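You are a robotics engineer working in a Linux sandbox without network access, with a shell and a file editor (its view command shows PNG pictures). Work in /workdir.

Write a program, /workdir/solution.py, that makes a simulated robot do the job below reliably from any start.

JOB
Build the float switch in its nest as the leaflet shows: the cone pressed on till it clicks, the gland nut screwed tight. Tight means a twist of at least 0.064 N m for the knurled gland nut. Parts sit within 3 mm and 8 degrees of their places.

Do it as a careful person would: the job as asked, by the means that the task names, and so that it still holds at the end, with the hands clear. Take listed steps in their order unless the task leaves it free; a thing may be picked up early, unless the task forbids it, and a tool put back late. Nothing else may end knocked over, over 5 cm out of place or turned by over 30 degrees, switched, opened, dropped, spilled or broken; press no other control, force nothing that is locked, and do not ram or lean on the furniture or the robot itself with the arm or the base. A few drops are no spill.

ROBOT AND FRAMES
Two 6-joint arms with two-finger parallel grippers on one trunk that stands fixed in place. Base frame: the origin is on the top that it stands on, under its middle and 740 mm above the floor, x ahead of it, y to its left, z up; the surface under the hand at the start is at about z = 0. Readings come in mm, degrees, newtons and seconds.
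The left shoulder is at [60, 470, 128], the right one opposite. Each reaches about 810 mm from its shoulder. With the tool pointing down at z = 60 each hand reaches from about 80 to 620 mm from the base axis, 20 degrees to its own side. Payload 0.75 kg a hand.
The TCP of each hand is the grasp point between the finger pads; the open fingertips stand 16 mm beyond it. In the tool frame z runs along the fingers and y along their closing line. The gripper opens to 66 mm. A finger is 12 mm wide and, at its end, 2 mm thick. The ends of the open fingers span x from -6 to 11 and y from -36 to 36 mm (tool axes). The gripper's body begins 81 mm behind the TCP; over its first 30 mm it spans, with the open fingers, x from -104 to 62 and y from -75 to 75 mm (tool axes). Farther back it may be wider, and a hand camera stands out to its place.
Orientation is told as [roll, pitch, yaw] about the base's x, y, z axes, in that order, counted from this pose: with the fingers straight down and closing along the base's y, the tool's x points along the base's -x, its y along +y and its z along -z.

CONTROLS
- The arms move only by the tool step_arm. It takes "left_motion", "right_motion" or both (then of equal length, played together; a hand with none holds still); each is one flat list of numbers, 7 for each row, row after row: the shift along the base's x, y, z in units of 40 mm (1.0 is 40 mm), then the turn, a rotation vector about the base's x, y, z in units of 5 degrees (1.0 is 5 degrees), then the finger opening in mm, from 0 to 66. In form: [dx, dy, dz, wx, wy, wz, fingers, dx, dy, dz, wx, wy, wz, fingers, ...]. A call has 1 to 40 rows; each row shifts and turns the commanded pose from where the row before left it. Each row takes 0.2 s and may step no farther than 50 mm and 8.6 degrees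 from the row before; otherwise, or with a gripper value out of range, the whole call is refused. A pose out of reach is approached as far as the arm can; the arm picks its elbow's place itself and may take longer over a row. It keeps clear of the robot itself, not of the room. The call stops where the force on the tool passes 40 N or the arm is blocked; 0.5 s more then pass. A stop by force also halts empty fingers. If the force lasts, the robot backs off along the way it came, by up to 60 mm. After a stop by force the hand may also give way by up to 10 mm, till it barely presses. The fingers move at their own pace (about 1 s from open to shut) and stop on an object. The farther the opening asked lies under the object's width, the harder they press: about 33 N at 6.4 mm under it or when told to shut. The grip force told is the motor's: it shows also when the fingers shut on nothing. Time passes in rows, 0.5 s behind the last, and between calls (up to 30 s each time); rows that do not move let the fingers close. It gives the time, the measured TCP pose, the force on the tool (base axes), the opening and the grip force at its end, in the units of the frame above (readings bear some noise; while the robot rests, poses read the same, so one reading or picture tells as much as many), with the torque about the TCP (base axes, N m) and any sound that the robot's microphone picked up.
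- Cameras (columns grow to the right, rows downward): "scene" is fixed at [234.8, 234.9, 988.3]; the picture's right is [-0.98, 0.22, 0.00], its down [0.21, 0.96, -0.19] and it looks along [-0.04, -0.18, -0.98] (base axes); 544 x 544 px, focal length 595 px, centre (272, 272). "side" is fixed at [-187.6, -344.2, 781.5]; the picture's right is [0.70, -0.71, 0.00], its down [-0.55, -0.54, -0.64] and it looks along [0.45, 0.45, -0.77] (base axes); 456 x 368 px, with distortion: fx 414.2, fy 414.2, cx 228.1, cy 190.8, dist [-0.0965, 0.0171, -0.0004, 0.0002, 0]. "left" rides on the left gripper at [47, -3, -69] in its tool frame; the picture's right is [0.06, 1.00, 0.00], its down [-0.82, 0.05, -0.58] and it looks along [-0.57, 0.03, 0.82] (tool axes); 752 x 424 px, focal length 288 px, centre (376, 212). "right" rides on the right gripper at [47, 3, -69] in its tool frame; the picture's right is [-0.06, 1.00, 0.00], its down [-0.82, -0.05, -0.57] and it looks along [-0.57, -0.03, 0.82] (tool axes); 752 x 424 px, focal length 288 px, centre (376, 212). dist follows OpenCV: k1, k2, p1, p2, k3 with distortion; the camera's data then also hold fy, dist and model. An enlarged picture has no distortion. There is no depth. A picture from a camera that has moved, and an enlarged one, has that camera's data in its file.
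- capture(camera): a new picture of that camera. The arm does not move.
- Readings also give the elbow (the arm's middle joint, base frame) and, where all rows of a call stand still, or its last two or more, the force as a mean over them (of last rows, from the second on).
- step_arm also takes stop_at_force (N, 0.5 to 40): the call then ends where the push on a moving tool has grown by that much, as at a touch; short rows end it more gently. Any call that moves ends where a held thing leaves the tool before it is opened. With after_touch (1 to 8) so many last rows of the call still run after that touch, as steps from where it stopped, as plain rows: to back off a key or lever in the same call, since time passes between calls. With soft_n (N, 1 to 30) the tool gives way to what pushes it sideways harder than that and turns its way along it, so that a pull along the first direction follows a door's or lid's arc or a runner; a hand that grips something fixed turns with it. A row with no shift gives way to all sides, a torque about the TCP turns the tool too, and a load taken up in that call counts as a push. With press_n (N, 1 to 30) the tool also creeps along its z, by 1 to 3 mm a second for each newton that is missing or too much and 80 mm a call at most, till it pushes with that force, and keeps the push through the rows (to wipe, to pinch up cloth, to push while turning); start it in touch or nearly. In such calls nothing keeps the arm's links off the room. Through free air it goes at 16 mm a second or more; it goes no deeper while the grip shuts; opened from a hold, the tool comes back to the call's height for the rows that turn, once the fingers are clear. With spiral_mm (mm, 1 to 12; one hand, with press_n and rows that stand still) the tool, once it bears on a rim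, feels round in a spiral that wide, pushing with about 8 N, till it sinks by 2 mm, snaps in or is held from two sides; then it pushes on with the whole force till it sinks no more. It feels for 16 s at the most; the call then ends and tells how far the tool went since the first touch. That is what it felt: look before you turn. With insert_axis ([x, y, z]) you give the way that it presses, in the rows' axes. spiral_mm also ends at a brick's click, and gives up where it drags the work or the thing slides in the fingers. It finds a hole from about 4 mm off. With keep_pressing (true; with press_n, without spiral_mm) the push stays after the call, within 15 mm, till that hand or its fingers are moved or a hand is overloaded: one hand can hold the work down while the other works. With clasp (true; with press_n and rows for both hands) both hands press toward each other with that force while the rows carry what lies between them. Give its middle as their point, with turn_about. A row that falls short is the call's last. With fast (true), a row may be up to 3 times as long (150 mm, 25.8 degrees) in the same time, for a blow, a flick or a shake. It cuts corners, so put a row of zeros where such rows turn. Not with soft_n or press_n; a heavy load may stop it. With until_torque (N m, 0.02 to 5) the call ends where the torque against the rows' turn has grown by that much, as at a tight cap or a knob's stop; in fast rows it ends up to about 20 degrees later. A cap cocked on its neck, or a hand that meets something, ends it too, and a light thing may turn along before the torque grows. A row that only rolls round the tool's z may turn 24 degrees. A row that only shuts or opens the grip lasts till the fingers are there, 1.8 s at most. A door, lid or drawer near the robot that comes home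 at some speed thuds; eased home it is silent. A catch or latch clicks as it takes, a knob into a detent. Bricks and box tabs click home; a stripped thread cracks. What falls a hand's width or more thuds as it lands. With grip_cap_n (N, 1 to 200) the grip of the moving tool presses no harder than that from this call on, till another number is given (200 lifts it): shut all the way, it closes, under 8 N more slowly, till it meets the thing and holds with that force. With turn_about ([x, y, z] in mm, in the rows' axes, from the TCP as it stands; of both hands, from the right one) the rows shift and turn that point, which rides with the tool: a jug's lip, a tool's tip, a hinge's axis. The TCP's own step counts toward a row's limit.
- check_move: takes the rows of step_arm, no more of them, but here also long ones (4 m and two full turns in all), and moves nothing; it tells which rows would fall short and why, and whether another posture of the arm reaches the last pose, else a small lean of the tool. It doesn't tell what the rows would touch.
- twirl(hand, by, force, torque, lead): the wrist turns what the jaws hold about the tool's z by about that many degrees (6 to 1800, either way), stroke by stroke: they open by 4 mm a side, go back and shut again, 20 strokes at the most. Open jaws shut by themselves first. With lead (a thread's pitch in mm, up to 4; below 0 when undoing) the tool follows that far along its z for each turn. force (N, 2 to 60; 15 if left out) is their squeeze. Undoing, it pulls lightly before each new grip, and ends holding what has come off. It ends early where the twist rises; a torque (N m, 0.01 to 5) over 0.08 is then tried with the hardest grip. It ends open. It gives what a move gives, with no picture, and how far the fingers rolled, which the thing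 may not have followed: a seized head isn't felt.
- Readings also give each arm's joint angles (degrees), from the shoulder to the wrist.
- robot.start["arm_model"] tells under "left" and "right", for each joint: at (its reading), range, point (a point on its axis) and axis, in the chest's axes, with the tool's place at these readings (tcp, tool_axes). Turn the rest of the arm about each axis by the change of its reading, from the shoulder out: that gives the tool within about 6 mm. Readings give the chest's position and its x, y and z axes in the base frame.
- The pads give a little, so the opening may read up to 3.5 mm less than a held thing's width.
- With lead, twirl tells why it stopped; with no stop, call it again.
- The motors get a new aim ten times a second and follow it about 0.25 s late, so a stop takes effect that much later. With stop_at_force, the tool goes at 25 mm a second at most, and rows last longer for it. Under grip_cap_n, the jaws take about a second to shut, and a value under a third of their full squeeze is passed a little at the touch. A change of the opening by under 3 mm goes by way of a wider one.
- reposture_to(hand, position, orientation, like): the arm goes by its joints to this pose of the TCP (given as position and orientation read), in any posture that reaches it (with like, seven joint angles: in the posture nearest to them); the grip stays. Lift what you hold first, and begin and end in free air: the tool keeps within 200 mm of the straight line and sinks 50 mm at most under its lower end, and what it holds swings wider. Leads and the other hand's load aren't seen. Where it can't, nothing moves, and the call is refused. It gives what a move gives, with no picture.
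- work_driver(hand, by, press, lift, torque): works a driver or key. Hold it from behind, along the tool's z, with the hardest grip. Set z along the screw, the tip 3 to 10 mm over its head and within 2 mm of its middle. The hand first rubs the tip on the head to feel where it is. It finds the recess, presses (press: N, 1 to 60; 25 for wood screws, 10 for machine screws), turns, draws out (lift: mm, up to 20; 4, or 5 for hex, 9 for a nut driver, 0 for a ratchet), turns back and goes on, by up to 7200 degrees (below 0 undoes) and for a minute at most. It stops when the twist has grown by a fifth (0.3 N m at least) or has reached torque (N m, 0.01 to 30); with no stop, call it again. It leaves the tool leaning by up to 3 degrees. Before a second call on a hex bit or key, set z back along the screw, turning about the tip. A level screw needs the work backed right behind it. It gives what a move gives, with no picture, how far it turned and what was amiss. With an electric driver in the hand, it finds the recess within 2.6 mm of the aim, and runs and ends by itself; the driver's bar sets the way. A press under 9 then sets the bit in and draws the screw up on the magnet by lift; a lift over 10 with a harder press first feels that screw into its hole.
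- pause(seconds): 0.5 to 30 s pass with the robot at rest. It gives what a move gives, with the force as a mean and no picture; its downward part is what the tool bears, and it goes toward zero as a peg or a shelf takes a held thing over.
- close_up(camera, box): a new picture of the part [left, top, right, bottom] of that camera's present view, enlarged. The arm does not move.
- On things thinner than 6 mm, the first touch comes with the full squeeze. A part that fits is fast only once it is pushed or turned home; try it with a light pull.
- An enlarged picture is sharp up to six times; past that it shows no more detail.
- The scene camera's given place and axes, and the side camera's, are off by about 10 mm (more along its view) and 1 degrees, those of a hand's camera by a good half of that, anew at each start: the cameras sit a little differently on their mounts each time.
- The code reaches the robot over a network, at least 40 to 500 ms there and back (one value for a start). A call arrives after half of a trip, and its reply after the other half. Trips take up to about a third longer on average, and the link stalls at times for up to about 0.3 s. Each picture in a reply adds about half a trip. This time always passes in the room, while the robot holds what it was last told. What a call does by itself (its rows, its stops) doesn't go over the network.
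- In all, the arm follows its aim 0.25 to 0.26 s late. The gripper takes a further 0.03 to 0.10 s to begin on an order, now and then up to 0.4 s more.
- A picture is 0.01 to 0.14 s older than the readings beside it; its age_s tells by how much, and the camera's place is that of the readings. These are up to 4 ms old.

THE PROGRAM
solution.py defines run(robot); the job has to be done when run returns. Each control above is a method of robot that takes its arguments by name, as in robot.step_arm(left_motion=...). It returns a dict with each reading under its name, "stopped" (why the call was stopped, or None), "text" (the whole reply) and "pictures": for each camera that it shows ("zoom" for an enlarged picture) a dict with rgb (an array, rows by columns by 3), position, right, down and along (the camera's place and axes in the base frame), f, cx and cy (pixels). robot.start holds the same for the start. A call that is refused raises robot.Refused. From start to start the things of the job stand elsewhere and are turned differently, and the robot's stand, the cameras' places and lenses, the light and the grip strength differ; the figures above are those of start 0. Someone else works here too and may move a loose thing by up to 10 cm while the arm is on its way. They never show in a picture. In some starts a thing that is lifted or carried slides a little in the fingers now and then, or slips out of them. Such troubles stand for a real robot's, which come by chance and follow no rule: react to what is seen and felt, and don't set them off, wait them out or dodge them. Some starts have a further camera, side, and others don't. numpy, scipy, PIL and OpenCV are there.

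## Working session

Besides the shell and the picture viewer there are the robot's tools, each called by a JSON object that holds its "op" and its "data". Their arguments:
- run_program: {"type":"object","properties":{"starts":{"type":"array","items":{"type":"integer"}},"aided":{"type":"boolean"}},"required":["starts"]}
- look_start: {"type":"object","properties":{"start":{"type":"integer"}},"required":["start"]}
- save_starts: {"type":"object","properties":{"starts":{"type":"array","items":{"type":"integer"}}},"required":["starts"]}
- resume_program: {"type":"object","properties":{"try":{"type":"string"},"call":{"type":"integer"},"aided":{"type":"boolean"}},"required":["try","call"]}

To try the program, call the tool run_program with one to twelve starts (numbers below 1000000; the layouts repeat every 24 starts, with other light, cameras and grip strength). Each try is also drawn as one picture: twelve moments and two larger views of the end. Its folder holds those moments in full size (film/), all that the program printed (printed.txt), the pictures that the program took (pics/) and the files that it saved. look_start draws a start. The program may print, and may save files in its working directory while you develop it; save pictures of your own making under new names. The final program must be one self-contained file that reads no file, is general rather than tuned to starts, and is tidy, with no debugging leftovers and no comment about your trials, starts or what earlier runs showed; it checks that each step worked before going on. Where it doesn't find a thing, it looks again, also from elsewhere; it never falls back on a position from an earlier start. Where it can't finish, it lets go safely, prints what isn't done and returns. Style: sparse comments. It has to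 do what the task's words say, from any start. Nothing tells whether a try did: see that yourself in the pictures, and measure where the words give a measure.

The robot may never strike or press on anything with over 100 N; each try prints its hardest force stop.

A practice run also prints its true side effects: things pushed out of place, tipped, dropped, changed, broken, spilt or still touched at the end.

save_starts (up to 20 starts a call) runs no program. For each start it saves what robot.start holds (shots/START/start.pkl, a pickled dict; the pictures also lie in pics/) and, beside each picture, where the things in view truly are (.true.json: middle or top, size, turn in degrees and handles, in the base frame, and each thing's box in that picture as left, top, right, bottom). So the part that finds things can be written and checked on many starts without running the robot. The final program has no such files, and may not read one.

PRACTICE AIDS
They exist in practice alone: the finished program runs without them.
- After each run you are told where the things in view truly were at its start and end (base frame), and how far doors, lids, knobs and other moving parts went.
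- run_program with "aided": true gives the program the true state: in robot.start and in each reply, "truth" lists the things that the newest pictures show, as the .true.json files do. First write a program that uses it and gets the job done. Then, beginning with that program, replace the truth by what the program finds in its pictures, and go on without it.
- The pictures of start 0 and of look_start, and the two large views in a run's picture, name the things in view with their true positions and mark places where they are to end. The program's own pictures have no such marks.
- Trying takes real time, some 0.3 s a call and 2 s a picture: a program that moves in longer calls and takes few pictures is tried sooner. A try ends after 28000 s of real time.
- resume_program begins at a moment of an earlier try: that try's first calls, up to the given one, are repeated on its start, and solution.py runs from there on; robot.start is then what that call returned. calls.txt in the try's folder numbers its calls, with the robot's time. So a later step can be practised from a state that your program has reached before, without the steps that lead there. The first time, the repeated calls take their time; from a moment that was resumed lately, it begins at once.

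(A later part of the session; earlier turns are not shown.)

```bash
cd /workdir; cat dev/b_models.py dev/g_bench.py
```

```text
# ---------------------------------------------------------------- the things (mm, z = 0 at their foot)

SHAPES = {
    "nest": [box("grey", 55, 50, 0, 8), Lathe("grey", [(37, 8), (37, 19.3), (27.1, 19.3), (25.6, 17.8), (25.6, 8)])],
    "cup": [Lathe("orange", [(0, 0), (23.5, 0), (25, 1.5), (25, 14.5), (28, 14.5), (29.5, 16), (29.5, 34.2),
                             (26.3, 34.2), (26.3, 49), (25.3, 50), (23, 50), (23, 16), (14.3, 16), (14.3, 4), (0, 4)])],
    "guide": [Lathe("white", [(10.5, 0), (13, 0), (14, 0.8), (14, 49.2), (13, 50), (10.5, 50)])],
    "ball": [Sphere("steel", 7.4, 13.5)],  # the part of it that doesn't mirror the mat
    "carrier": [Lathe("blue", [(14.3, 0), (19, 0), (19, 10.2), (0, 10.2), (0, 7), (14.3, 7)]),
                box("black", 13.8, 5.45, 10.2, 24.1)],
    "gasket": [Lathe("black", [(27.2, 0), (30, 0), (30, 8), (27.2, 8)])],
    "cone": [Lathe("orange", [(27, 0), (30, 0), (30, 26), (12.5, 49.4), (7.7, 49.4), (7.7, 59.3), (0, 59.3), (0, 45),
                              (27, 25)])],
    "nut": [Lathe("black", [(8, 0), (12.4, 0), (12.4, 13.5), (10.5, 17.1), (7.5, 19.4), (3.8, 20.6), (0, 21), (0, 12),
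                            (8, 12)], smooth=(3, 4, 5))],
    "rest": [box("tan", 22, 22, 0, 12)],
    "mast": [Lathe("grey", [(0, 0), (49.5, 0), (49.5, 40), (44, 46), (0, 46)], smooth=(2, 3))],
}
ON_ITS_SIDE = Pose((25, 0, 14), turn((0, -math.pi / 2, 0)))
SHAPES["fallen guide"] = [Placed(SHAPES["guide"][0], ON_ITS_SIDE)]

# tips: the fingertips' height when they grip it; seat, mouth: its foot's height when home, and where it begins to enter
Part = namedtuple("Part", "title radius height tips width opening onto seat mouth")
PARTS = {
    "cup": Part("float cup", 29.5, 50, 38, 52.6, 66, "nest", 8, 19.3),
    "guide": Part("ball guide", 14, 50, 42, 28, 42, "cup", 12, 24),
    "ball": Part("steel ball", 10, 20, 3, 20, 31, "guide", 12, 62),
    "carrier": Part("microswitch carrier", 19, 28, 4, 38, 52, "guide", 55, 62),
    "gasket": Part("gasket", 30, 8, 2, 60, 66, "cup", 42.2, 58),
    "cone": Part("cone", 30, 60, 51, 15.4, 30, "cup", 50, 58),
    "nut": Part("gland nut", 12.5, 22, 7, 24.4, 40, "cone", 100, 109.3),
}

SIZES = {"nest": (74, 20), "rest": (31, 14), "fallen guide": (29, 28), **{n: part[1:3] for n, part in PARTS.items()}}

# How things look from afar, in the order of the search: colour, level, inner and outer radius
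BLOBS = {"nest": ("grey", 8, 0, 52), "cup": ("orange", 28, 0, 29), "cone": ("orange", 25, 0, 29),
         "carrier": ("blue", 8, 0, 19), "guide": ("white", 35, 0, 13), "rest": ("tan", 10, 0, 20),
         "nut": ("dark", 10, 0, 11), "gasket": ("dark", 4, 26.5, 30.5), "ball": ("steel", 12, 0, 7)}
LOOKALIKES = {"cup": ["cone"], "cone": ["cup"], "guide": ["fallen guide"]}


def fingers(gap):
    """The two fingers in the tool frame, and the blocks that carry them."""
    solids = []
    for side in (-1, 1):
        corners = [(7.65, 0, 16), (-2.45, 0, 16), (7.65, 1.3, 16), (-2.45, 1.3, 16),
                   (16.4, 4.4, -29), (-18.4, 4.4, -29), (16.4, 21.95, -29), (-18.4, 21.95, -29)]
        root = [(x, y, z) for x, z in ((12, -26), (19, -40), (19, -60), (-20, -29), (-32, -66)) for y in (6, 50)]
        for points, lines in ((corners, ((0, 1), (1, 5), (2, 6))), (root, ())):
            solids.append(Block("black", (np.array(points) + [0, gap / 2, 0]) * [1, side, 1], lines))
    return solids

# ---------------------------------------------------------------- the bench: looking at it and moving over it

def cube(middle, half):
    return middle + half * np.array([(x, y, z) for x in (-1, 1) for y in (-1, 1) for z in (-1, 1)], float)


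class Bench:
    PARKINGS = (0, 35, -35, 60)

    def __init__(self, robot):
        self.robot = robot
        self.arms = {side: Arm(robot, side) for side in ("left", "right")}
        self.pictures = robot.start["pictures"]
        self.calibration = Calibration(self.arms.values(), self.pictures)
        self.loose, self.built = {}, {}
        self.fixed = [(0, 0, 50, 45), (0, 0, 45, 60), (0, 0, 35, 100)]
        for arm in self.arms.values():
            x, y, _ = arm.linkage.shoulder
            self.fixed += [(x, y, 108, 25), (x, y, 80, 170), (x - 120, y, 85, 85)]
        self.overview = self.pictures["scene"]
        self.gains = {eye: View(picture).gain for eye, picture in self.pictures.items()}
        self.backdrops = {side: [self.pictures[side]["rgb"]] for side in self.arms}
        self.leaflet = None

    # -- what stands where

    def place(self, name):
        if name in self.built:
            return self.calibration.place("nest") @ self.built[name]
        return self.calibration.place(self.loose.get(name, name))

    def missing(self, name):
        known = {*self.loose, *self.built, *(arm.held for arm in self.arms.values())}
        return not known & {name, "fallen " + name}

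    def posts(self, without=()):
        posts = []
        for name in {*self.loose, *self.built} - {*without}:
            x, y, z = self.place(name).p
            sizes = [(74, 10), (37, 20)] if name == "nest" else [SIZES[name]]
            posts += [(x, y, radius, z + height) for radius, height in sizes]
        return posts

    def hand_balls(self, arm, gap=None, load=None):
        balls = hand_balls(arm.opening if gap is None else gap)
        name, hold = load or (arm.held, arm.hold)
        if name:
            part = PARTS[name]
            size = min(part.radius, part.height / 2 + 2, 15)
            ring = [(part.radius - size) * np.array([math.cos(a), math.sin(a)]) for a in np.arange(8) * math.pi / 4]
            centres = hold([(*xy, z) for xy in ring for z in (size - 2, part.height / 2)])
            balls = np.vstack([balls, np.column_stack([centres, np.full(len(centres), size)])])
        return balls

    def arm_balls(self, arm):
        return arm.linkage.balls(arm.stance[None], self.hand_balls(arm))[0][0]

    def other(self, arm):
        return self.arms["left" if arm.side == "right" else "right"]

    def room(self, arm, gap=None, load=None, without=(), alone=False):
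        other = np.zeros((0, 4)) if alone else self.arm_balls(self.other(arm))
        return Room(arm.linkage, self.hand_balls(arm, gap, load), self.fixed, self.posts(without), self.leaflet, other)

    # -- moving

    def travel(self, arm, goal, without=(), comfort=50):
        room = self.room(arm, without=without)
        start, end = arm.stance, arm.linkage.stance(goal)
        corners, clear = room.route(start, end, comfort)
        if clear < min(4, room.clearance([start, end]).min() - 3):
            raise Failed(f"there is no clear way for the {arm.side} arm")
        if not arm.glide(arm.path(corners, goal)):
            raise Failed(f"the {arm.side} arm was stopped on its way")

    def park(self, arm, inward=0):
        """Folds an arm up beside the bench, out of the cameras' and the other arm's way."""
        bearing = -math.copysign(DEG, arm.linkage.shoulder[1]) * inward
        stances = np.array([(bearing + b * DEG, radius, z, roll * DEG, 0) for b in (0, -15, 15, -30, 30)
                            for radius, z in ((250, 280), (250, 340)) for roll in (0, -90, 90)])
        merit = np.minimum(self.room(arm, alone=True).clearance(stances), 70) - 0.5 * np.arange(len(stances))
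        goal = arm.linkage.pose(stances[np.argmax(merit)])
        if norm(goal.p - arm.pose.p) > 30:
            self.travel(arm, goal, comfort=70)

    # -- looking

    def view_of(self, eye, picture):
        view = View(picture, self.calibration.camera(eye), self.gains[eye])
        self.gains[eye] = view.gain
        return view

    def view(self, eye, around=None):
        """A new picture; enlarged round some points, if they are given."""
        if around is not None:
            whole = self.view_of(eye, self.pictures[eye])
            uv = np.clip(whole.project(around), 0, whole.size)
            share = max(*np.ptp(uv, axis=0) / whole.size, 0.2 if eye == "scene" else 0.36)
        if around is None or share > 0.85:
            reply = self.robot.capture(camera=eye)
            picture = self.pictures[eye] = reply["pictures"][eye]
        else:
            half = whole.size * share / 2
            middle = np.clip((uv.min(0) + uv.max(0)) / 2, half, whole.size - half)
            reply = self.robot.close_up(camera=eye, box=[int(v) for v in (*middle - half, *middle + half)])
            picture = reply["pictures"]["zoom"]
        if eye in self.arms:
            self.arms[eye].read_pose(View.told_camera(picture) @ self.calibration.told[eye].inv())
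        return self.view_of(eye, picture)

    def hiders(self, eye, name, near):
        """The known things that may stand between a camera and the named thing."""
        things = [(SHAPES[n], self.place(n)) for n in {*self.loose, *self.built, "mast"} - {name, "rest"}
                  if norm(self.place(n).p - near) < 130]
        if eye in self.arms:
            arm = self.arms[eye]
            things.append((fingers(arm.gap), arm.pose))
            if arm.held and arm.held != name:
                things.append((SHAPES[arm.held], arm.pose @ arm.hold))
        return things

    def blind(self, eye, view):
        """Marks where a picture shows the robot or the leaflet."""
        mask = np.zeros(view.image.shape[:2], np.uint8)
        foot, axis, radius = POLE
        balls = [(*foot + axis * t, radius) for t in range(-60, 600, 12)]
        balls += [(x, y, z, 0.9 * r) for x, y, r, h in self.fixed for z in (h / 4, h * 0.6)]
        balls += [ball for arm in self.arms.values() if arm.side != eye for ball in self.arm_balls(arm) + [0, 0, 0, 12]]
        for *centre, radius in balls:
            if view.camera.inv()(centre)[2] > radius:
                cv2.circle(mask, [int(v) for v in view.project(centre)], int(radius * view.scale(centre)), 1, -1)
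        corners = [self.leaflet(leaflet_face(np.linspace(-214, 214, 12), np.linspace(-8, 310, 12)))]
        corners.append(self.leaflet(LEAFLET.corners))
        outlines = [np.vstack(corners)]
        if eye in self.arms:
            outlines += [self.arms[eye].pose(solid.corners) for solid in fingers(self.arms[eye].gap)]
        for points in outlines:
            points = points[view.camera.inv()(points)[:, 2] > 5]
            if len(points) > 2:
                cv2.fillConvexPoly(mask, cv2.convexHull(view.project(points).astype(np.int32)), 1)
        return mask

    def identify(self, eye, view, name, guess, doubt, least=0.15):
        """Fits a thing near a guess; gives nothing unless it shows clearly."""
        hiders, reach = self.hiders(eye, name, guess.p), min(2.5 * doubt[:2].max() + 6, 70)
        spread = np.r_[2 + doubt[2] / 2, 2 + doubt[2] / 2, doubt[2:] + [0.3, 0.003, 0.003, 0]]
        yaws, fits = [0], []
        if name in ("nest", "carrier", "rest", "fallen guide"):
            spread[5] = max(spread[5], 0.03) if doubt[5] < 0.2 else 0.15
            yaws = [0] if doubt[5] < 0.2 else np.arange(0, math.pi, math.pi / 8)
        for yaw in yaws:
            pose, score = locate(view, SHAPES[name], guess.moved(np.r_[np.zeros(5), yaw]), reach, hiders)
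            if score > 0.25:
                found = fit(view, SHAPES[name], pose, spread, hiders, 80)
                fits += [found] * (found.support * score > least and found.count >= 20)
        return max(fits, key=lambda f: f.support, default=None)

    def enter(self, eye, name, camera, found, anew):
        if anew:
            self.loose[name] = name if name == "nest" else (name, len(self.calibration.sightings))
        self.calibration.note(eye, self.loose[name], camera, found)

    def sight(self, eye, name, margin):
        """Looks at a loose thing where it is thought to be, learns from that, and gives its pose as seen."""
        if name in self.built:
            nest = self.sight(eye, "nest", 3)
            return nest and upright(nest.p, nest.yaw) @ self.built[name]
        guess, doubt = self.place(name), self.calibration.doubt(eye, self.loose[name])
        radius, height = SIZES[name]
        view = self.view(eye, cube(guess.p + UP * height / 2, margin + 2 * doubt[:3] + [radius, radius, height / 2]))
        least = {"nest": 0.25, "nut": 0.11, "ball": 0.11}.get(name, 0.15)
        turned = margin * DEG if name == "fallen guide" else 0
        found = self.identify(eye, view, name, guess, doubt + [margin / 3, margin / 3, 0, 0, 0, turned], least)
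        if found:
            moved = name != "nest" and norm((found.pose.p - guess.p)[:2] / doubt[:2]) > 5
            self.enter(eye, name, view.camera, found, moved)
            return self.calibration.camera(eye) @ view.camera.inv() @ found.pose

    def sight_fingers(self, arm):
        """Finds a camera's place by the open fingers. Of all its pictures so far, each pixel's greenest is taken."""
        eye = arm.side
        self.view(eye)
        self.backdrops[eye].append(self.pictures[eye]["rgb"])
        stack = np.array(self.backdrops[eye], np.float32)
        greenest = np.argmax([cv2.blur(rgb @ np.float32([-1, 2, -1]), (3, 3)) for rgb in stack], 0)
        rgb = np.take_along_axis(stack, greenest[None, :, :, None], 0)[0]
        view = View({**self.pictures[eye], "rgb": rgb}, self.calibration.told[eye], self.gains[eye])
        beside = np.linspace((-2.5, arm.gap / 2 - 2, 15), (-11.3, arm.gap / 2 + 0.4, -9), 12) * [[[1, 1, 1]], [[1, -1, 1]]]

        def merit(found):
            return found.support * (1 - 0.7 * likeness("black", view.sample(view.project(found.pose(beside)))).mean(1).max())

        guesses = [Pose((x, y, z)) for x in (-8, 0, 8) for y in (-8, 0, 8) for z in (-12, -4, 4, 12)]
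        found = max((fit(view, fingers(arm.gap), guess, [3, 3, 3, 0.012, 0.012, 0.012], tries=30) for guess in guesses),
                    key=merit)
        if merit(found) > 0.5:
            self.calibration.note(eye, "fingers", view.camera, found)
        return merit(found) > 0.5

    def sight_mast(self):
        doubt = self.calibration.doubt("scene", "mast")
        view = self.view("scene", cube(UP * 20, 70 + 1.5 * doubt[0]))
        top = [([Lathe("black", [(0, 46), (44, 46), (36, 100), (0, 100)])], Pose())]
        guesses = [Pose((x, y, 0)) for x in np.arange(-2, 3) * doubt[0] for y in np.arange(-2, 3) * doubt[1]]
        found = max((fit(view, SHAPES["mast"], guess, [8, 8, 3, 0.01, 0.01, 0.01], [(s, guess) for s, _ in top])
                     for guess in guesses), key=lambda f: f.support)
        if found.support > 0.35:
            self.calibration.note("scene", "mast", view.camera, found)

    def sight_leaflet(self):
        self.leaflet, score = find_leaflet(self.view_of("scene", self.overview))
        if score < 0.3:
            self.leaflet = Pose((0, 0, -1000))

    def sight_nest_floor(self, eye):
        """The ball shows bright on the nest's dark floor, if it lies there."""
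        nest = self.place("nest")
        view = self.view(eye, cube(nest.p + UP * 15, 40))
        grid = np.stack(np.meshgrid(*[np.arange(-48, 49) / 2] * 2, [21.5]), -1)[:, :, 0]
        light = view.sample(view.project(nest(grid)))[..., 1]
        radius = np.hypot(grid[..., 0], grid[..., 1])
        bright = ramp(light / np.median(light[radius < 24]), 1.3, 1.8) * (radius < 24)
        disc = (radius[33:-33, 33:-33] < 7.5).astype(float)
        score = cv2.filter2D(bright.astype(float), -1, disc / disc.sum()) * (radius < 16)
        if score.max() > 0.3:
            self.built["ball"] = Pose(grid[score > 0.93 * score.max()].mean(0) * [1, 1, 0] + UP * 8)

    def search(self, eye):
        """Looks for the missing things in one wide picture, and makes sure of each in an enlarged one."""
        view = self.view(eye)
        if eye == "scene":
            self.overview = self.pictures[eye]
        blind = self.blind(eye, view)
        for name in BLOBS:
            if name == "ball" and self.missing(name) and "nest" in self.loose and not self.built:
                self.sight_nest_floor(eye)
            if not self.missing(name):
                continue
            taken = np.array(self.posts()).reshape(-1, 4) * [1, 1, 0.7, 1]
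            view.camera = self.calibration.camera(eye)
            looks = 0
            for spot, _ in blobs(view, *BLOBS[name], blind):
                if (np.hypot(*(taken[:, :2] - spot[:2]).T) < taken[:, 2]).any():
                    continue
                close = self.view(eye, cube(spot + UP * BLOBS[name][1], 1.2 * BLOBS[name][3] + 20))
                doubt = np.array([3, 3, 3, 0.01, 0.01, 1.0]) * ([1] * 6 if eye == "scene" else [2.5, 2.5, 2, 3, 3, 1])
                fits = [(self.identify(eye, close, n, Pose(spot), doubt + [6 * ("fallen" in n), 0, 0, 0, 0, 0]), n)
                        for n in (name, *LOOKALIKES.get(name, ()))]
                found, seen = max(fits, key=lambda f: f[0].support if f[0] else 0)
                if found and self.missing(seen):
                    self.enter(eye, seen, close.camera, found, True)
                taken, looks = np.vstack([taken, [*spot[:2], 12, 0]]), looks + 1
                if not self.missing(name) or looks == 4:
                    break

    def lookouts(self):
        """Names cameras to search with: the one above, with the arms out of its way, then the hands' over the bench."""
        for inward in self.PARKINGS:
            for arm in sorted(self.arms.values(), key=lambda a: self.room(a).clearance(a.stance)[0]):
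                self.park(arm, inward)
            yield "scene"
        for arm in self.arms.values():
            self.park(self.other(arm))
            for bearing, radius in ((25, 330), (55, 250), (55, 420), (85, 400), (85, 250), (115, 380)):
                bearing = -math.copysign(bearing * DEG, arm.linkage.shoulder[1])
                stances = np.array([(bearing, radius, z, roll * DEG, 0) for z in (230, 300) for roll in (0, -60, 60)])
                clear = self.room(arm).clearance(stances)
                if clear.max() > 40:
                    self.travel(arm, arm.linkage.pose(stances[np.argmax(clear > 40)]), comfort=70)
                    yield arm.side

    def survey(self, names):
        for eye in self.lookouts():
            self.search(eye)
            if not any(map(self.missing, names)):
                return

    def free_spots(self, radius):
        """Places where the mat lies bare, those near the nest first."""
        view = self.view_of("scene", self.overview)
        spots = np.stack(np.meshgrid(np.arange(-100, 450, 25), np.arange(-400, 401, 25), [0.0]), -1).reshape(-1, 3)
        uv = view.project(spots[:, None] + radius * np.array([(x, y, 0) for x in (-1, 0, 1) for y in (-1, 0, 1)]))
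        bare = ((likeness("mat", view.sample(uv)) > 0.5) & view.within(uv)).all(1)
        apart = post_distance(np.column_stack([spots, spots[:, 2]]), self.posts() + self.fixed) > radius + 10
        return sorted(spots[bare & apart], key=lambda spot: norm(spot - self.place("nest").p))
```

```bash
cd /workdir; cat dev/e_arm.py dev/d_room.py
```

```text
# ---------------------------------------------------------------- moving an arm

class Arm:
    """Drives one arm in true poses: its joints' zero offsets, their play and their softness are made up for."""
    STIFFNESS = np.array([43, 265, 227, 10, 37, 10.4])

    def __init__(self, robot, side):
        self.robot, self.side = robot, side
        self.linkage = Linkage(robot.start["arm_model"][side], np.array(robot.start["chest position"]))
        self.offsets, self.slack, self.strain = np.zeros((3, 6))
        self.opening, self.level = 66.0, 0.0
        self.held, self.hold, self.heard = None, None, False
        self.read(robot.start)
        self.command = Pose(self.told.p, DOWN if norm(unturn(self.told.R @ DOWN)) < 3 * DEG else self.told.R)

    def read_pose(self, told):
        self.told, self.q = told, self.linkage.joints(told)

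    def read(self, reply):
        R = Rotation.from_euler("xyz", reply[self.side + "_orientation"], degrees=True).as_matrix() @ DOWN
        self.read_pose(Pose(reply[self.side + "_position"], R))
        self.gap, self.force = reply[self.side + "_finger_gap"], np.array(reply[self.side + "_force"])
        self.twist, self.squeeze = reply[self.side + "_moment"][2], reply[self.side + "_gripper_force"]
        return reply

    @property
    def pose(self):
        return self.linkage.chain(self.q + self.offsets)[0]

    @property
    def stance(self):
        return self.linkage.stance(self.pose)

    @property
    def lag(self):
        return wrap(self.linkage.joints(self.command) - self.q)

    def play(self, q):
        radius = self.linkage.upper * math.cos(q[1]) + self.linkage.fore * math.cos(q[1] - q[2])
        return np.array([0.11, radius / 440, np.interp(radius, (440, 560), (0.33, 0.1)), 0.1, 0.15, 0.1]) * DEG

    def rows_to(self, orders):
        """The rows that lead the joints' commands through orders, each with the command that it leaves."""
        rows, last = [], self.command
        for order in orders:
            aim = self.linkage.chain(order)[0]
            step = last.to(aim)
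            rolls = norm(step[:3]) < 0.3 and norm(np.cross(step[3:], aim.R[:, 2])) < 0.1 * DEG
            count = math.ceil(max(norm(step[:3]) / 48, norm(step[3:]) / (22 if rolls else 8.4) / DEG, 1e-6))
            rows += [[*step[:3] / 40 / count, *step[3:] / (5 * DEG) / count, self.opening]] * count
            last = aim
        return rows

    def send(self, rows, **options):
        for k in range(0, len(rows), 40):
            sag = self.lag - self.slack - self.strain
            motion = [float(v) for row in rows[k:k + 40] for v in row]
            reply = self.read(self.robot.step_arm(**{self.side + "_motion": motion}, **options))
            self.heard |= "snap" in reply["text"] or "click" in reply["text"]
            line = [self.command]
            for row in rows[k:k + 40]:
                step = np.array(row[:6]) * np.repeat([40, 5 * DEG], 3)
                line += [line[-1].moved(step * (n + 1) / 8) for n in range(8)] if reply["stopped"] else [line[-1].moved(step)]
            if not reply["stopped"]:
                self.command = line[-1]
                continue
            # A stop leaves the command where the tool is, or on the rows' line as far along as the tool got.
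            nearest = min(line, key=lambda pose: norm(pose.to(self.told) * np.repeat([1, 100], 3)))
            self.command = nearest if "row's line" in reply["text"] else self.told
            self.slack, self.strain = self.lag - sag, np.zeros(6)
            return False
        return True

    def still(self, count):
        return [[0] * 6 + [self.opening]] * count

    def steer(self, goals, **options):
        """Moves the joints through goals, given as their readings."""
        orders, q, sag = [], self.q, self.lag - self.slack
        for goal in goals:
            goal = q + wrap(goal - q)
            self.slack = np.where(np.abs(goal - q) > 0.02 * DEG, np.sign(goal - q) * self.play(goal), self.slack)
            orders.append(goal + sag + self.slack)
            q = goal
        return self.send(self.rows_to(orders) + self.still(1), **options)

    def glide(self, poses, **options):
        return self.steer([self.linkage.joints(pose) - self.offsets for pose in poses], **options)

    def straight(self, goal, pace=10.0, **options):
        """Moves in a line, by pace mm a row at most."""
        start = self.pose
        step = start.to(goal)
        count = math.ceil(max(norm(step[:3]) / pace, norm(step[3:]) / (6 * DEG), 1e-6))
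        return self.glide([start.moved(step * (k + 1) / count) for k in range(count)], **options)

    def jacobian(self):
        tool, axes, places = self.linkage.chain(self.q + self.offsets)
        return np.hstack([np.cross(axes, tool.p - places), axes]).T

    def nudge(self, shift, pace=10.0, joints=(0, 1, 2)):
        """Shifts the tool a little while the wrist, which moves in jerks, keeps still."""
        change, rows = np.zeros(6), slice(len(joints))
        change[list(joints)] = np.linalg.solve(self.jacobian()[rows][:, joints], shift[rows])
        count = math.ceil(norm(shift) / pace + 1e-6)
        return self.steer([self.q + change * (k + 1) / count for k in range(count)])

    def path(self, corners, goal):
        """Poses a row apart along corner stances, slow at each corner, from the present pose to goal."""
        stances = []
        for a, b in zip(corners, corners[1:]):
            d = np.abs(b - a)
            twist = math.hypot(b[0] + b[3] - a[0] - a[3], 2 * d[4])
            span = max(math.hypot(d[0] * max(a[1], b[1]), *d[1:3]) / 34, twist / (7.5 * DEG))
            count = math.ceil(span + 2.5)
            speeds = np.minimum(np.minimum(np.arange(count), np.arange(count)[::-1]) + 0.7, 3)
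            stances += list(a + np.outer(np.cumsum(speeds) / speeds.sum(), b - a))
        first, final = self.linkage.pose(corners[0]).to(self.pose), self.linkage.pose(corners[-1]).to(goal)
        shares = (np.arange(len(stances)) + 1) / len(stances)
        return [self.linkage.pose(s).moved((1 - t) * first + t * final) for s, t in zip(stances, shares)]

    def settle(self, goal, tolerance, at=(0, 0, 0), slop=1.5):
        """Closes in on goal with the point at (in the tool's frame). It may end too low by slop."""
        gain, before = 1.0, np.zeros(3)
        for attempt in range(9):
            miss, twist = goal(at) - self.pose(at), norm(self.pose.to(goal)[3:])
            level = -1.0 < miss[2] < slop
            if miss @ before < -0.5 * (before @ before):
                gain = max(0.7 * gain, 0.4)
            if norm(miss) * gain > 6 or twist > (1.0 + 0.2 * attempt) * DEG:
                free = self.straight(goal)
            elif norm(miss[:2]) > tolerance or not level:
                free = self.nudge(gain * miss, joints=(0, 2) if level else (0, 1, 2))
            else:
                return
            if not free:
                raise Failed(f"the {self.side} hand has met something")
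            before = miss
        if norm(goal(at) - self.pose(at)) > 5:
            raise Failed(f"the {self.side} hand doesn't get to its place")

    def lower(self, spot, at):
        """Eases the point at (in the tool's frame) down to a spot, as far as it goes."""
        for _ in range(4):
            self.nudge(spot - self.pose(at), 1.5)
            miss = spot - self.pose(at)
            if norm(miss[:2]) < 1.0 and miss[2] > -0.8:
                return

    def bear(self, force):
        """Sets the downward push (N) of a tool that rests on something, and takes the twist off its wrist."""
        J, play = self.jacobian(), self.play(self.q)
        strain, slack = J[2] * -force / 1000 / self.STIFFNESS, np.clip(self.slack, -play, play)
        slack[1:3] = (np.sign(strain) * play)[1:3]
        sunk = self.level - self.pose.p[2] if self.strain.any() else 0
        change = strain + slack - self.strain - self.slack - np.linalg.solve(J, np.eye(6)[2] * sunk)
        change[5] = -self.lag[5]
        self.strain, self.slack, self.level = strain, slack, self.pose.p[2]
        return self.shift(change, math.ceil(norm(J[:3] @ change) / 5 + 1e-6))

    def roll(self, angle, pace=21 * DEG, **options):
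        return self.shift(np.eye(6)[5] * angle, math.ceil(abs(angle) / pace), **options)

    def shift(self, change, count, **options):
        """Changes the joints' commands in count rows."""
        order = self.q + self.lag
        return self.send(self.rows_to([order + change * (k + 1) / count for k in range(count)]) + self.still(1), **options)

    def set_fingers(self, opening):
        self.opening = opening
        self.send(self.still(2))
# ---------------------------------------------------------------- the arms' geometry and the room around them

class Linkage:
    """An arm's geometry. Its joints: bearing, rise, elbow, and the wrist's roll, pitch and roll.

    A stance is a tool pose with a level closing line: bearing and radius from the shoulder, height, roll and lean.
    """
    AXES = np.array([(0, 0, 1), (0, -1, 0), (0, 1, 0), (1, 0, 0), (0, 1, 0), (1, 0, 0)], float)
    FLANGE = np.array([(0, 0, 1), (0, 1, 0), (-1, 0, 0)], float)
    LINKS = np.array([(130, 26, 0, 32), (170, 34, 0, 32), (210, 42, 0, 32), (250, 48, 0, 34), (290, 45, 0, 42),
                      (306, 0, 0, 44), (306, 0, 50, 42), (306, 0, 100, 30), (306, 0, 140, 30), (306, 0, 180, 32),
                      (306, 0, 220, 36), (306, 0, 260, 38)], float)

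    def __init__(self, model, chest):
        points = np.array(model["point"]) + chest
        self.shoulder = points[1]
        self.upper, self.fore = norm(points[3] - points[1]), norm(points[5] - points[3])
        self.hand = norm(model["tcp"] + chest - points[5])

    def chain(self, q):
        """The tool's pose, and each joint's axis and place."""
        R, p, axes, places = np.eye(3), self.shoulder, [], []
        for angle, axis, length in zip(q, self.AXES, (0, self.upper, self.fore, 0, 0, self.hand)):
            axes.append(R @ axis)
            places.append(p)
            R = R @ turn(axis * angle)
            p = p + R[:, 0] * length
        return Pose(p, R @ self.FLANGE), np.array(axes), np.array(places)

    def bends(self, radius, height):
        """Rise and elbow angle that put the wrist at this radius and height from the shoulder."""
        u, f, d = self.upper, self.fore, np.hypot(radius, height)
        rise = np.arctan2(height, radius) + np.arccos(np.clip((u * u + d * d - f * f) / (2 * u * d), -1, 1))
        return rise, np.arccos(np.clip((d * d - u * u - f * f) / (2 * u * f), -1, 1))

    def joints(self, pose):
        x, y, z = pose.p - self.hand * pose.R[:, 2] - self.shoulder
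        bearing = math.atan2(y, x)
        rise, elbow = self.bends(math.hypot(x, y), z)
        M = turn((0, rise - elbow, 0)) @ turn(-UP * bearing) @ pose.R @ self.FLANGE.T
        return np.array([bearing, rise, elbow, math.atan2(M[1, 0], -M[2, 0]), math.acos(np.clip(M[0, 0], -1, 1)),
                         math.atan2(M[0, 1], M[0, 2])])

    def stance(self, pose):
        x, y, _ = pose.p - self.shoulder
        bearing, yaw = math.atan2(y, x), math.atan2(-pose.R[0, 1], pose.R[1, 1])
        return np.array([bearing, math.hypot(x, y), pose.p[2], wrap(yaw - bearing), math.asin(pose.R[2, 0])])

    def tools(self, stances):
        bearing, radius, z, roll, lean = stances.T
        c, s, cl, sl = np.cos(bearing + roll), np.sin(bearing + roll), np.cos(lean), np.sin(lean)
        p = np.column_stack([radius * np.cos(bearing), radius * np.sin(bearing), z]) + [*self.shoulder[:2], 0]
        return p, np.array([[-c * cl, -s, -c * sl], [-s * cl, c, -s * sl], [sl, 0 * c, -cl]]).transpose(2, 0, 1)

    def pose(self, stance):
        return Pose(*(v[0] for v in self.tools(stance[None])))

    def balls(self, stances, hand):
        """Spheres (x, y, z, radius) that cover the arm in each stance, and how far (roughly mm) it is within reach."""
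        p, R = self.tools(stances)
        wrist = p - self.hand * R[:, :, 2] - self.shoulder
        radius, outward = np.hypot(*wrist[:, :2].T), unit(wrist * [1, 1, 0])
        rise, elbow = self.bends(radius, wrist[:, 2])
        along, back, fore = (np.cos(a)[:, None] * outward + np.outer(np.sin(a), UP)
                             for a in (rise, rise + math.pi / 2, rise - elbow))
        links = self.LINKS[:, :3] @ np.stack([along, back, fore], 1) + self.shoulder
        centres = np.concatenate([links, p[:, None] + hand[:, :3] @ R.transpose(0, 2, 1)], 1)
        radii = np.tile(np.r_[self.LINKS[:, 3], hand[:, 3]], (len(p), 1))
        pitch = np.arccos(np.clip((fore * R[:, :, 2]).sum(1), -1, 1))
        leeway = [self.upper + self.fore - 3 - np.linalg.norm(wrist, axis=1), radius - 100,
                  300 * (122 * DEG - pitch), 300 * (pitch - 20 * DEG), 300 * (168 * DEG - abs(stances[:, 3])),
                  300 * (165 * DEG - abs(stances[:, 0]))]
        return np.dstack([centres, radii]).astype(np.float32), np.min(leeway, 0)


def hand_balls(gap):
    body = [(0, 0, -100, 24), (47, 0, -72, 18), (40, 0, -100, 20), (-45, 0, -105, 24), (-85, 0, -108, 26),
            (-115, 0, -115, 30), (0, 0, -140, 42), (0, 0, -195, 48)]
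    for side in (-1, 1):
        body += [(0, 30 * side, -100, 24), (0, 60 * side, -100, 22)]
        body += [(x, side * (gap / 2 + y), z, r) for x, y, z, r in
                 ((2.5, 1, 12, 4.5), (2, 3, 3, 7), (1, 7, -10, 11), (-1, 12, -28, 16), (-5, 14, -55, 22))]
    return np.array(body, float)


def leaflet_face(across, up):
    """Points on the leaflet's printed face, counted from the middle of its bottom edge."""
    across, up = (v.ravel() for v in np.meshgrid(across, up))
    return np.column_stack([across, 0.5 * up - 96.5, np.maximum(0.866 * up, 0)])


LEAFLET = Block("white", np.vstack([leaflet_face([-210, 210], [0, 306]), [(-210, 100, 0), (210, 100, 0)],
                                    [(-210, 62, 265), (210, 62, 265)]]))
POLE = np.array([-4.0, 0, 110]), unit(np.array([-0.335, 0, 1])), 17.0


def post_distance(balls, posts):
    """From each sphere to the nearest of some upright cylinders (x, y, radius, height)."""
    if not len(posts):
        return np.full(balls.shape[:-1], np.inf)
    x, y, radius, height = np.array(posts, np.float32).T
    aside = np.hypot(balls[..., :1] - x, balls[..., 1:2] - y) - radius
    above = balls[..., 2:3] - height
    distance = np.hypot(np.maximum(aside, 0), np.maximum(above, 0)) + np.minimum(np.maximum(aside, above), 0)
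    return distance.min(-1) - balls[..., 3]


class Room:
    """What one arm must keep clear of: fixed posts, loose things as posts, the leaflet, the pole and the other arm."""

    def __init__(self, linkage, hand, fixed, loose, leaflet, other):
        self.linkage, self.hand = linkage, hand
        self.fixed, self.loose, self.leaflet, self.other = fixed, loose, leaflet, other

    def clearance(self, stances):
        """The least distance to anything in each stance. Distances to the small loose things count double."""
        balls, leeway = self.linkage.balls(np.atleast_2d(stances), self.hand)
        centres, radii = balls[..., :3], balls[..., 3]
        foot, axis, radius = POLE
        local = self.leaflet.inv()(centres)
        hand = balls[:, -len(self.hand):]
        distances = [post_distance(hand, self.fixed), 2 * post_distance(hand, self.loose),
                     np.linalg.norm(np.cross(centres - foot, axis), axis=-1) - radius - radii,
                     (local @ LEAFLET.planes[:, :3].T + LEAFLET.planes[:, 3]).max(-1) - radii]
        if len(self.other):
            squares = ((centres ** 2).sum(-1)[..., None] + (self.other[:, :3] ** 2).sum(-1)
                       - 2 * centres @ self.other[:, :3].T)
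            distances.append((np.sqrt(np.abs(squares)) - self.other[:, 3]).min(-1) - radii)
        return np.minimum(np.hstack(distances).min(1), 2 * leeway)

    def route(self, start, goal, comfort):
        """Corner stances from start to goal that keep their distance, and the least clearance on the way."""
        scale = np.array([400, 1, 1, 100, 400.0])
        share = ((np.arange(10) + 0.5) / 10)[:, None]
        random = np.random.default_rng(0)

        def judge(vias):
            corners = np.concatenate([np.tile(start, (len(vias), 1, 1)), vias, np.tile(goal, (len(vias), 1, 1))], 1)
            legs = np.diff(corners, axis=1)
            stances = corners[:, :-1, None] + share * legs[:, :, None]
            clear = self.clearance(stances.reshape(-1, 5)).reshape(stances.shape[:3])
            lack = np.maximum(1 - clear / comfort, 0)
            cost = (1 + 10 * lack ** 2).mean(2) * np.linalg.norm(legs * scale, axis=2)
            return cost.sum(1) + 100 * np.maximum(ends - clear.min((1, 2)), 0), clear.min((1, 2))

        ends = min(0.6 * comfort, *self.clearance([start, goal]))
        best = start + np.array([[1 / 3], [2 / 3]]) * (goal - start)
        cost, clear = judge(best[None])
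        if clear[0] >= comfort:
            return [start, goal], clear[0]
        high = np.array([start, goal])
        high[:, 2] = max(start[2], goal[2])
        for attempt in range(3):
            for spread in (140, 140, 90, 60, 40, 25, 15):
                vias = random.normal(size=(60, 2, 5)) * (random.random((60, 2, 5)) < 0.5) * spread / scale
                vias[:30] += best
                vias[30:] += high if spread > 100 else best
                vias[0], vias[30] = best, high
                vias[..., 2] = np.maximum(vias[..., 2], min(start[2], goal[2]))
                cost, clear = judge(vias)
                best = vias[np.argmin(cost)]
            if clear[np.argmin(cost)] > min(ends - 3, 10):
                break
        return [start, *best, goal], clear[np.argmin(cost)]
```

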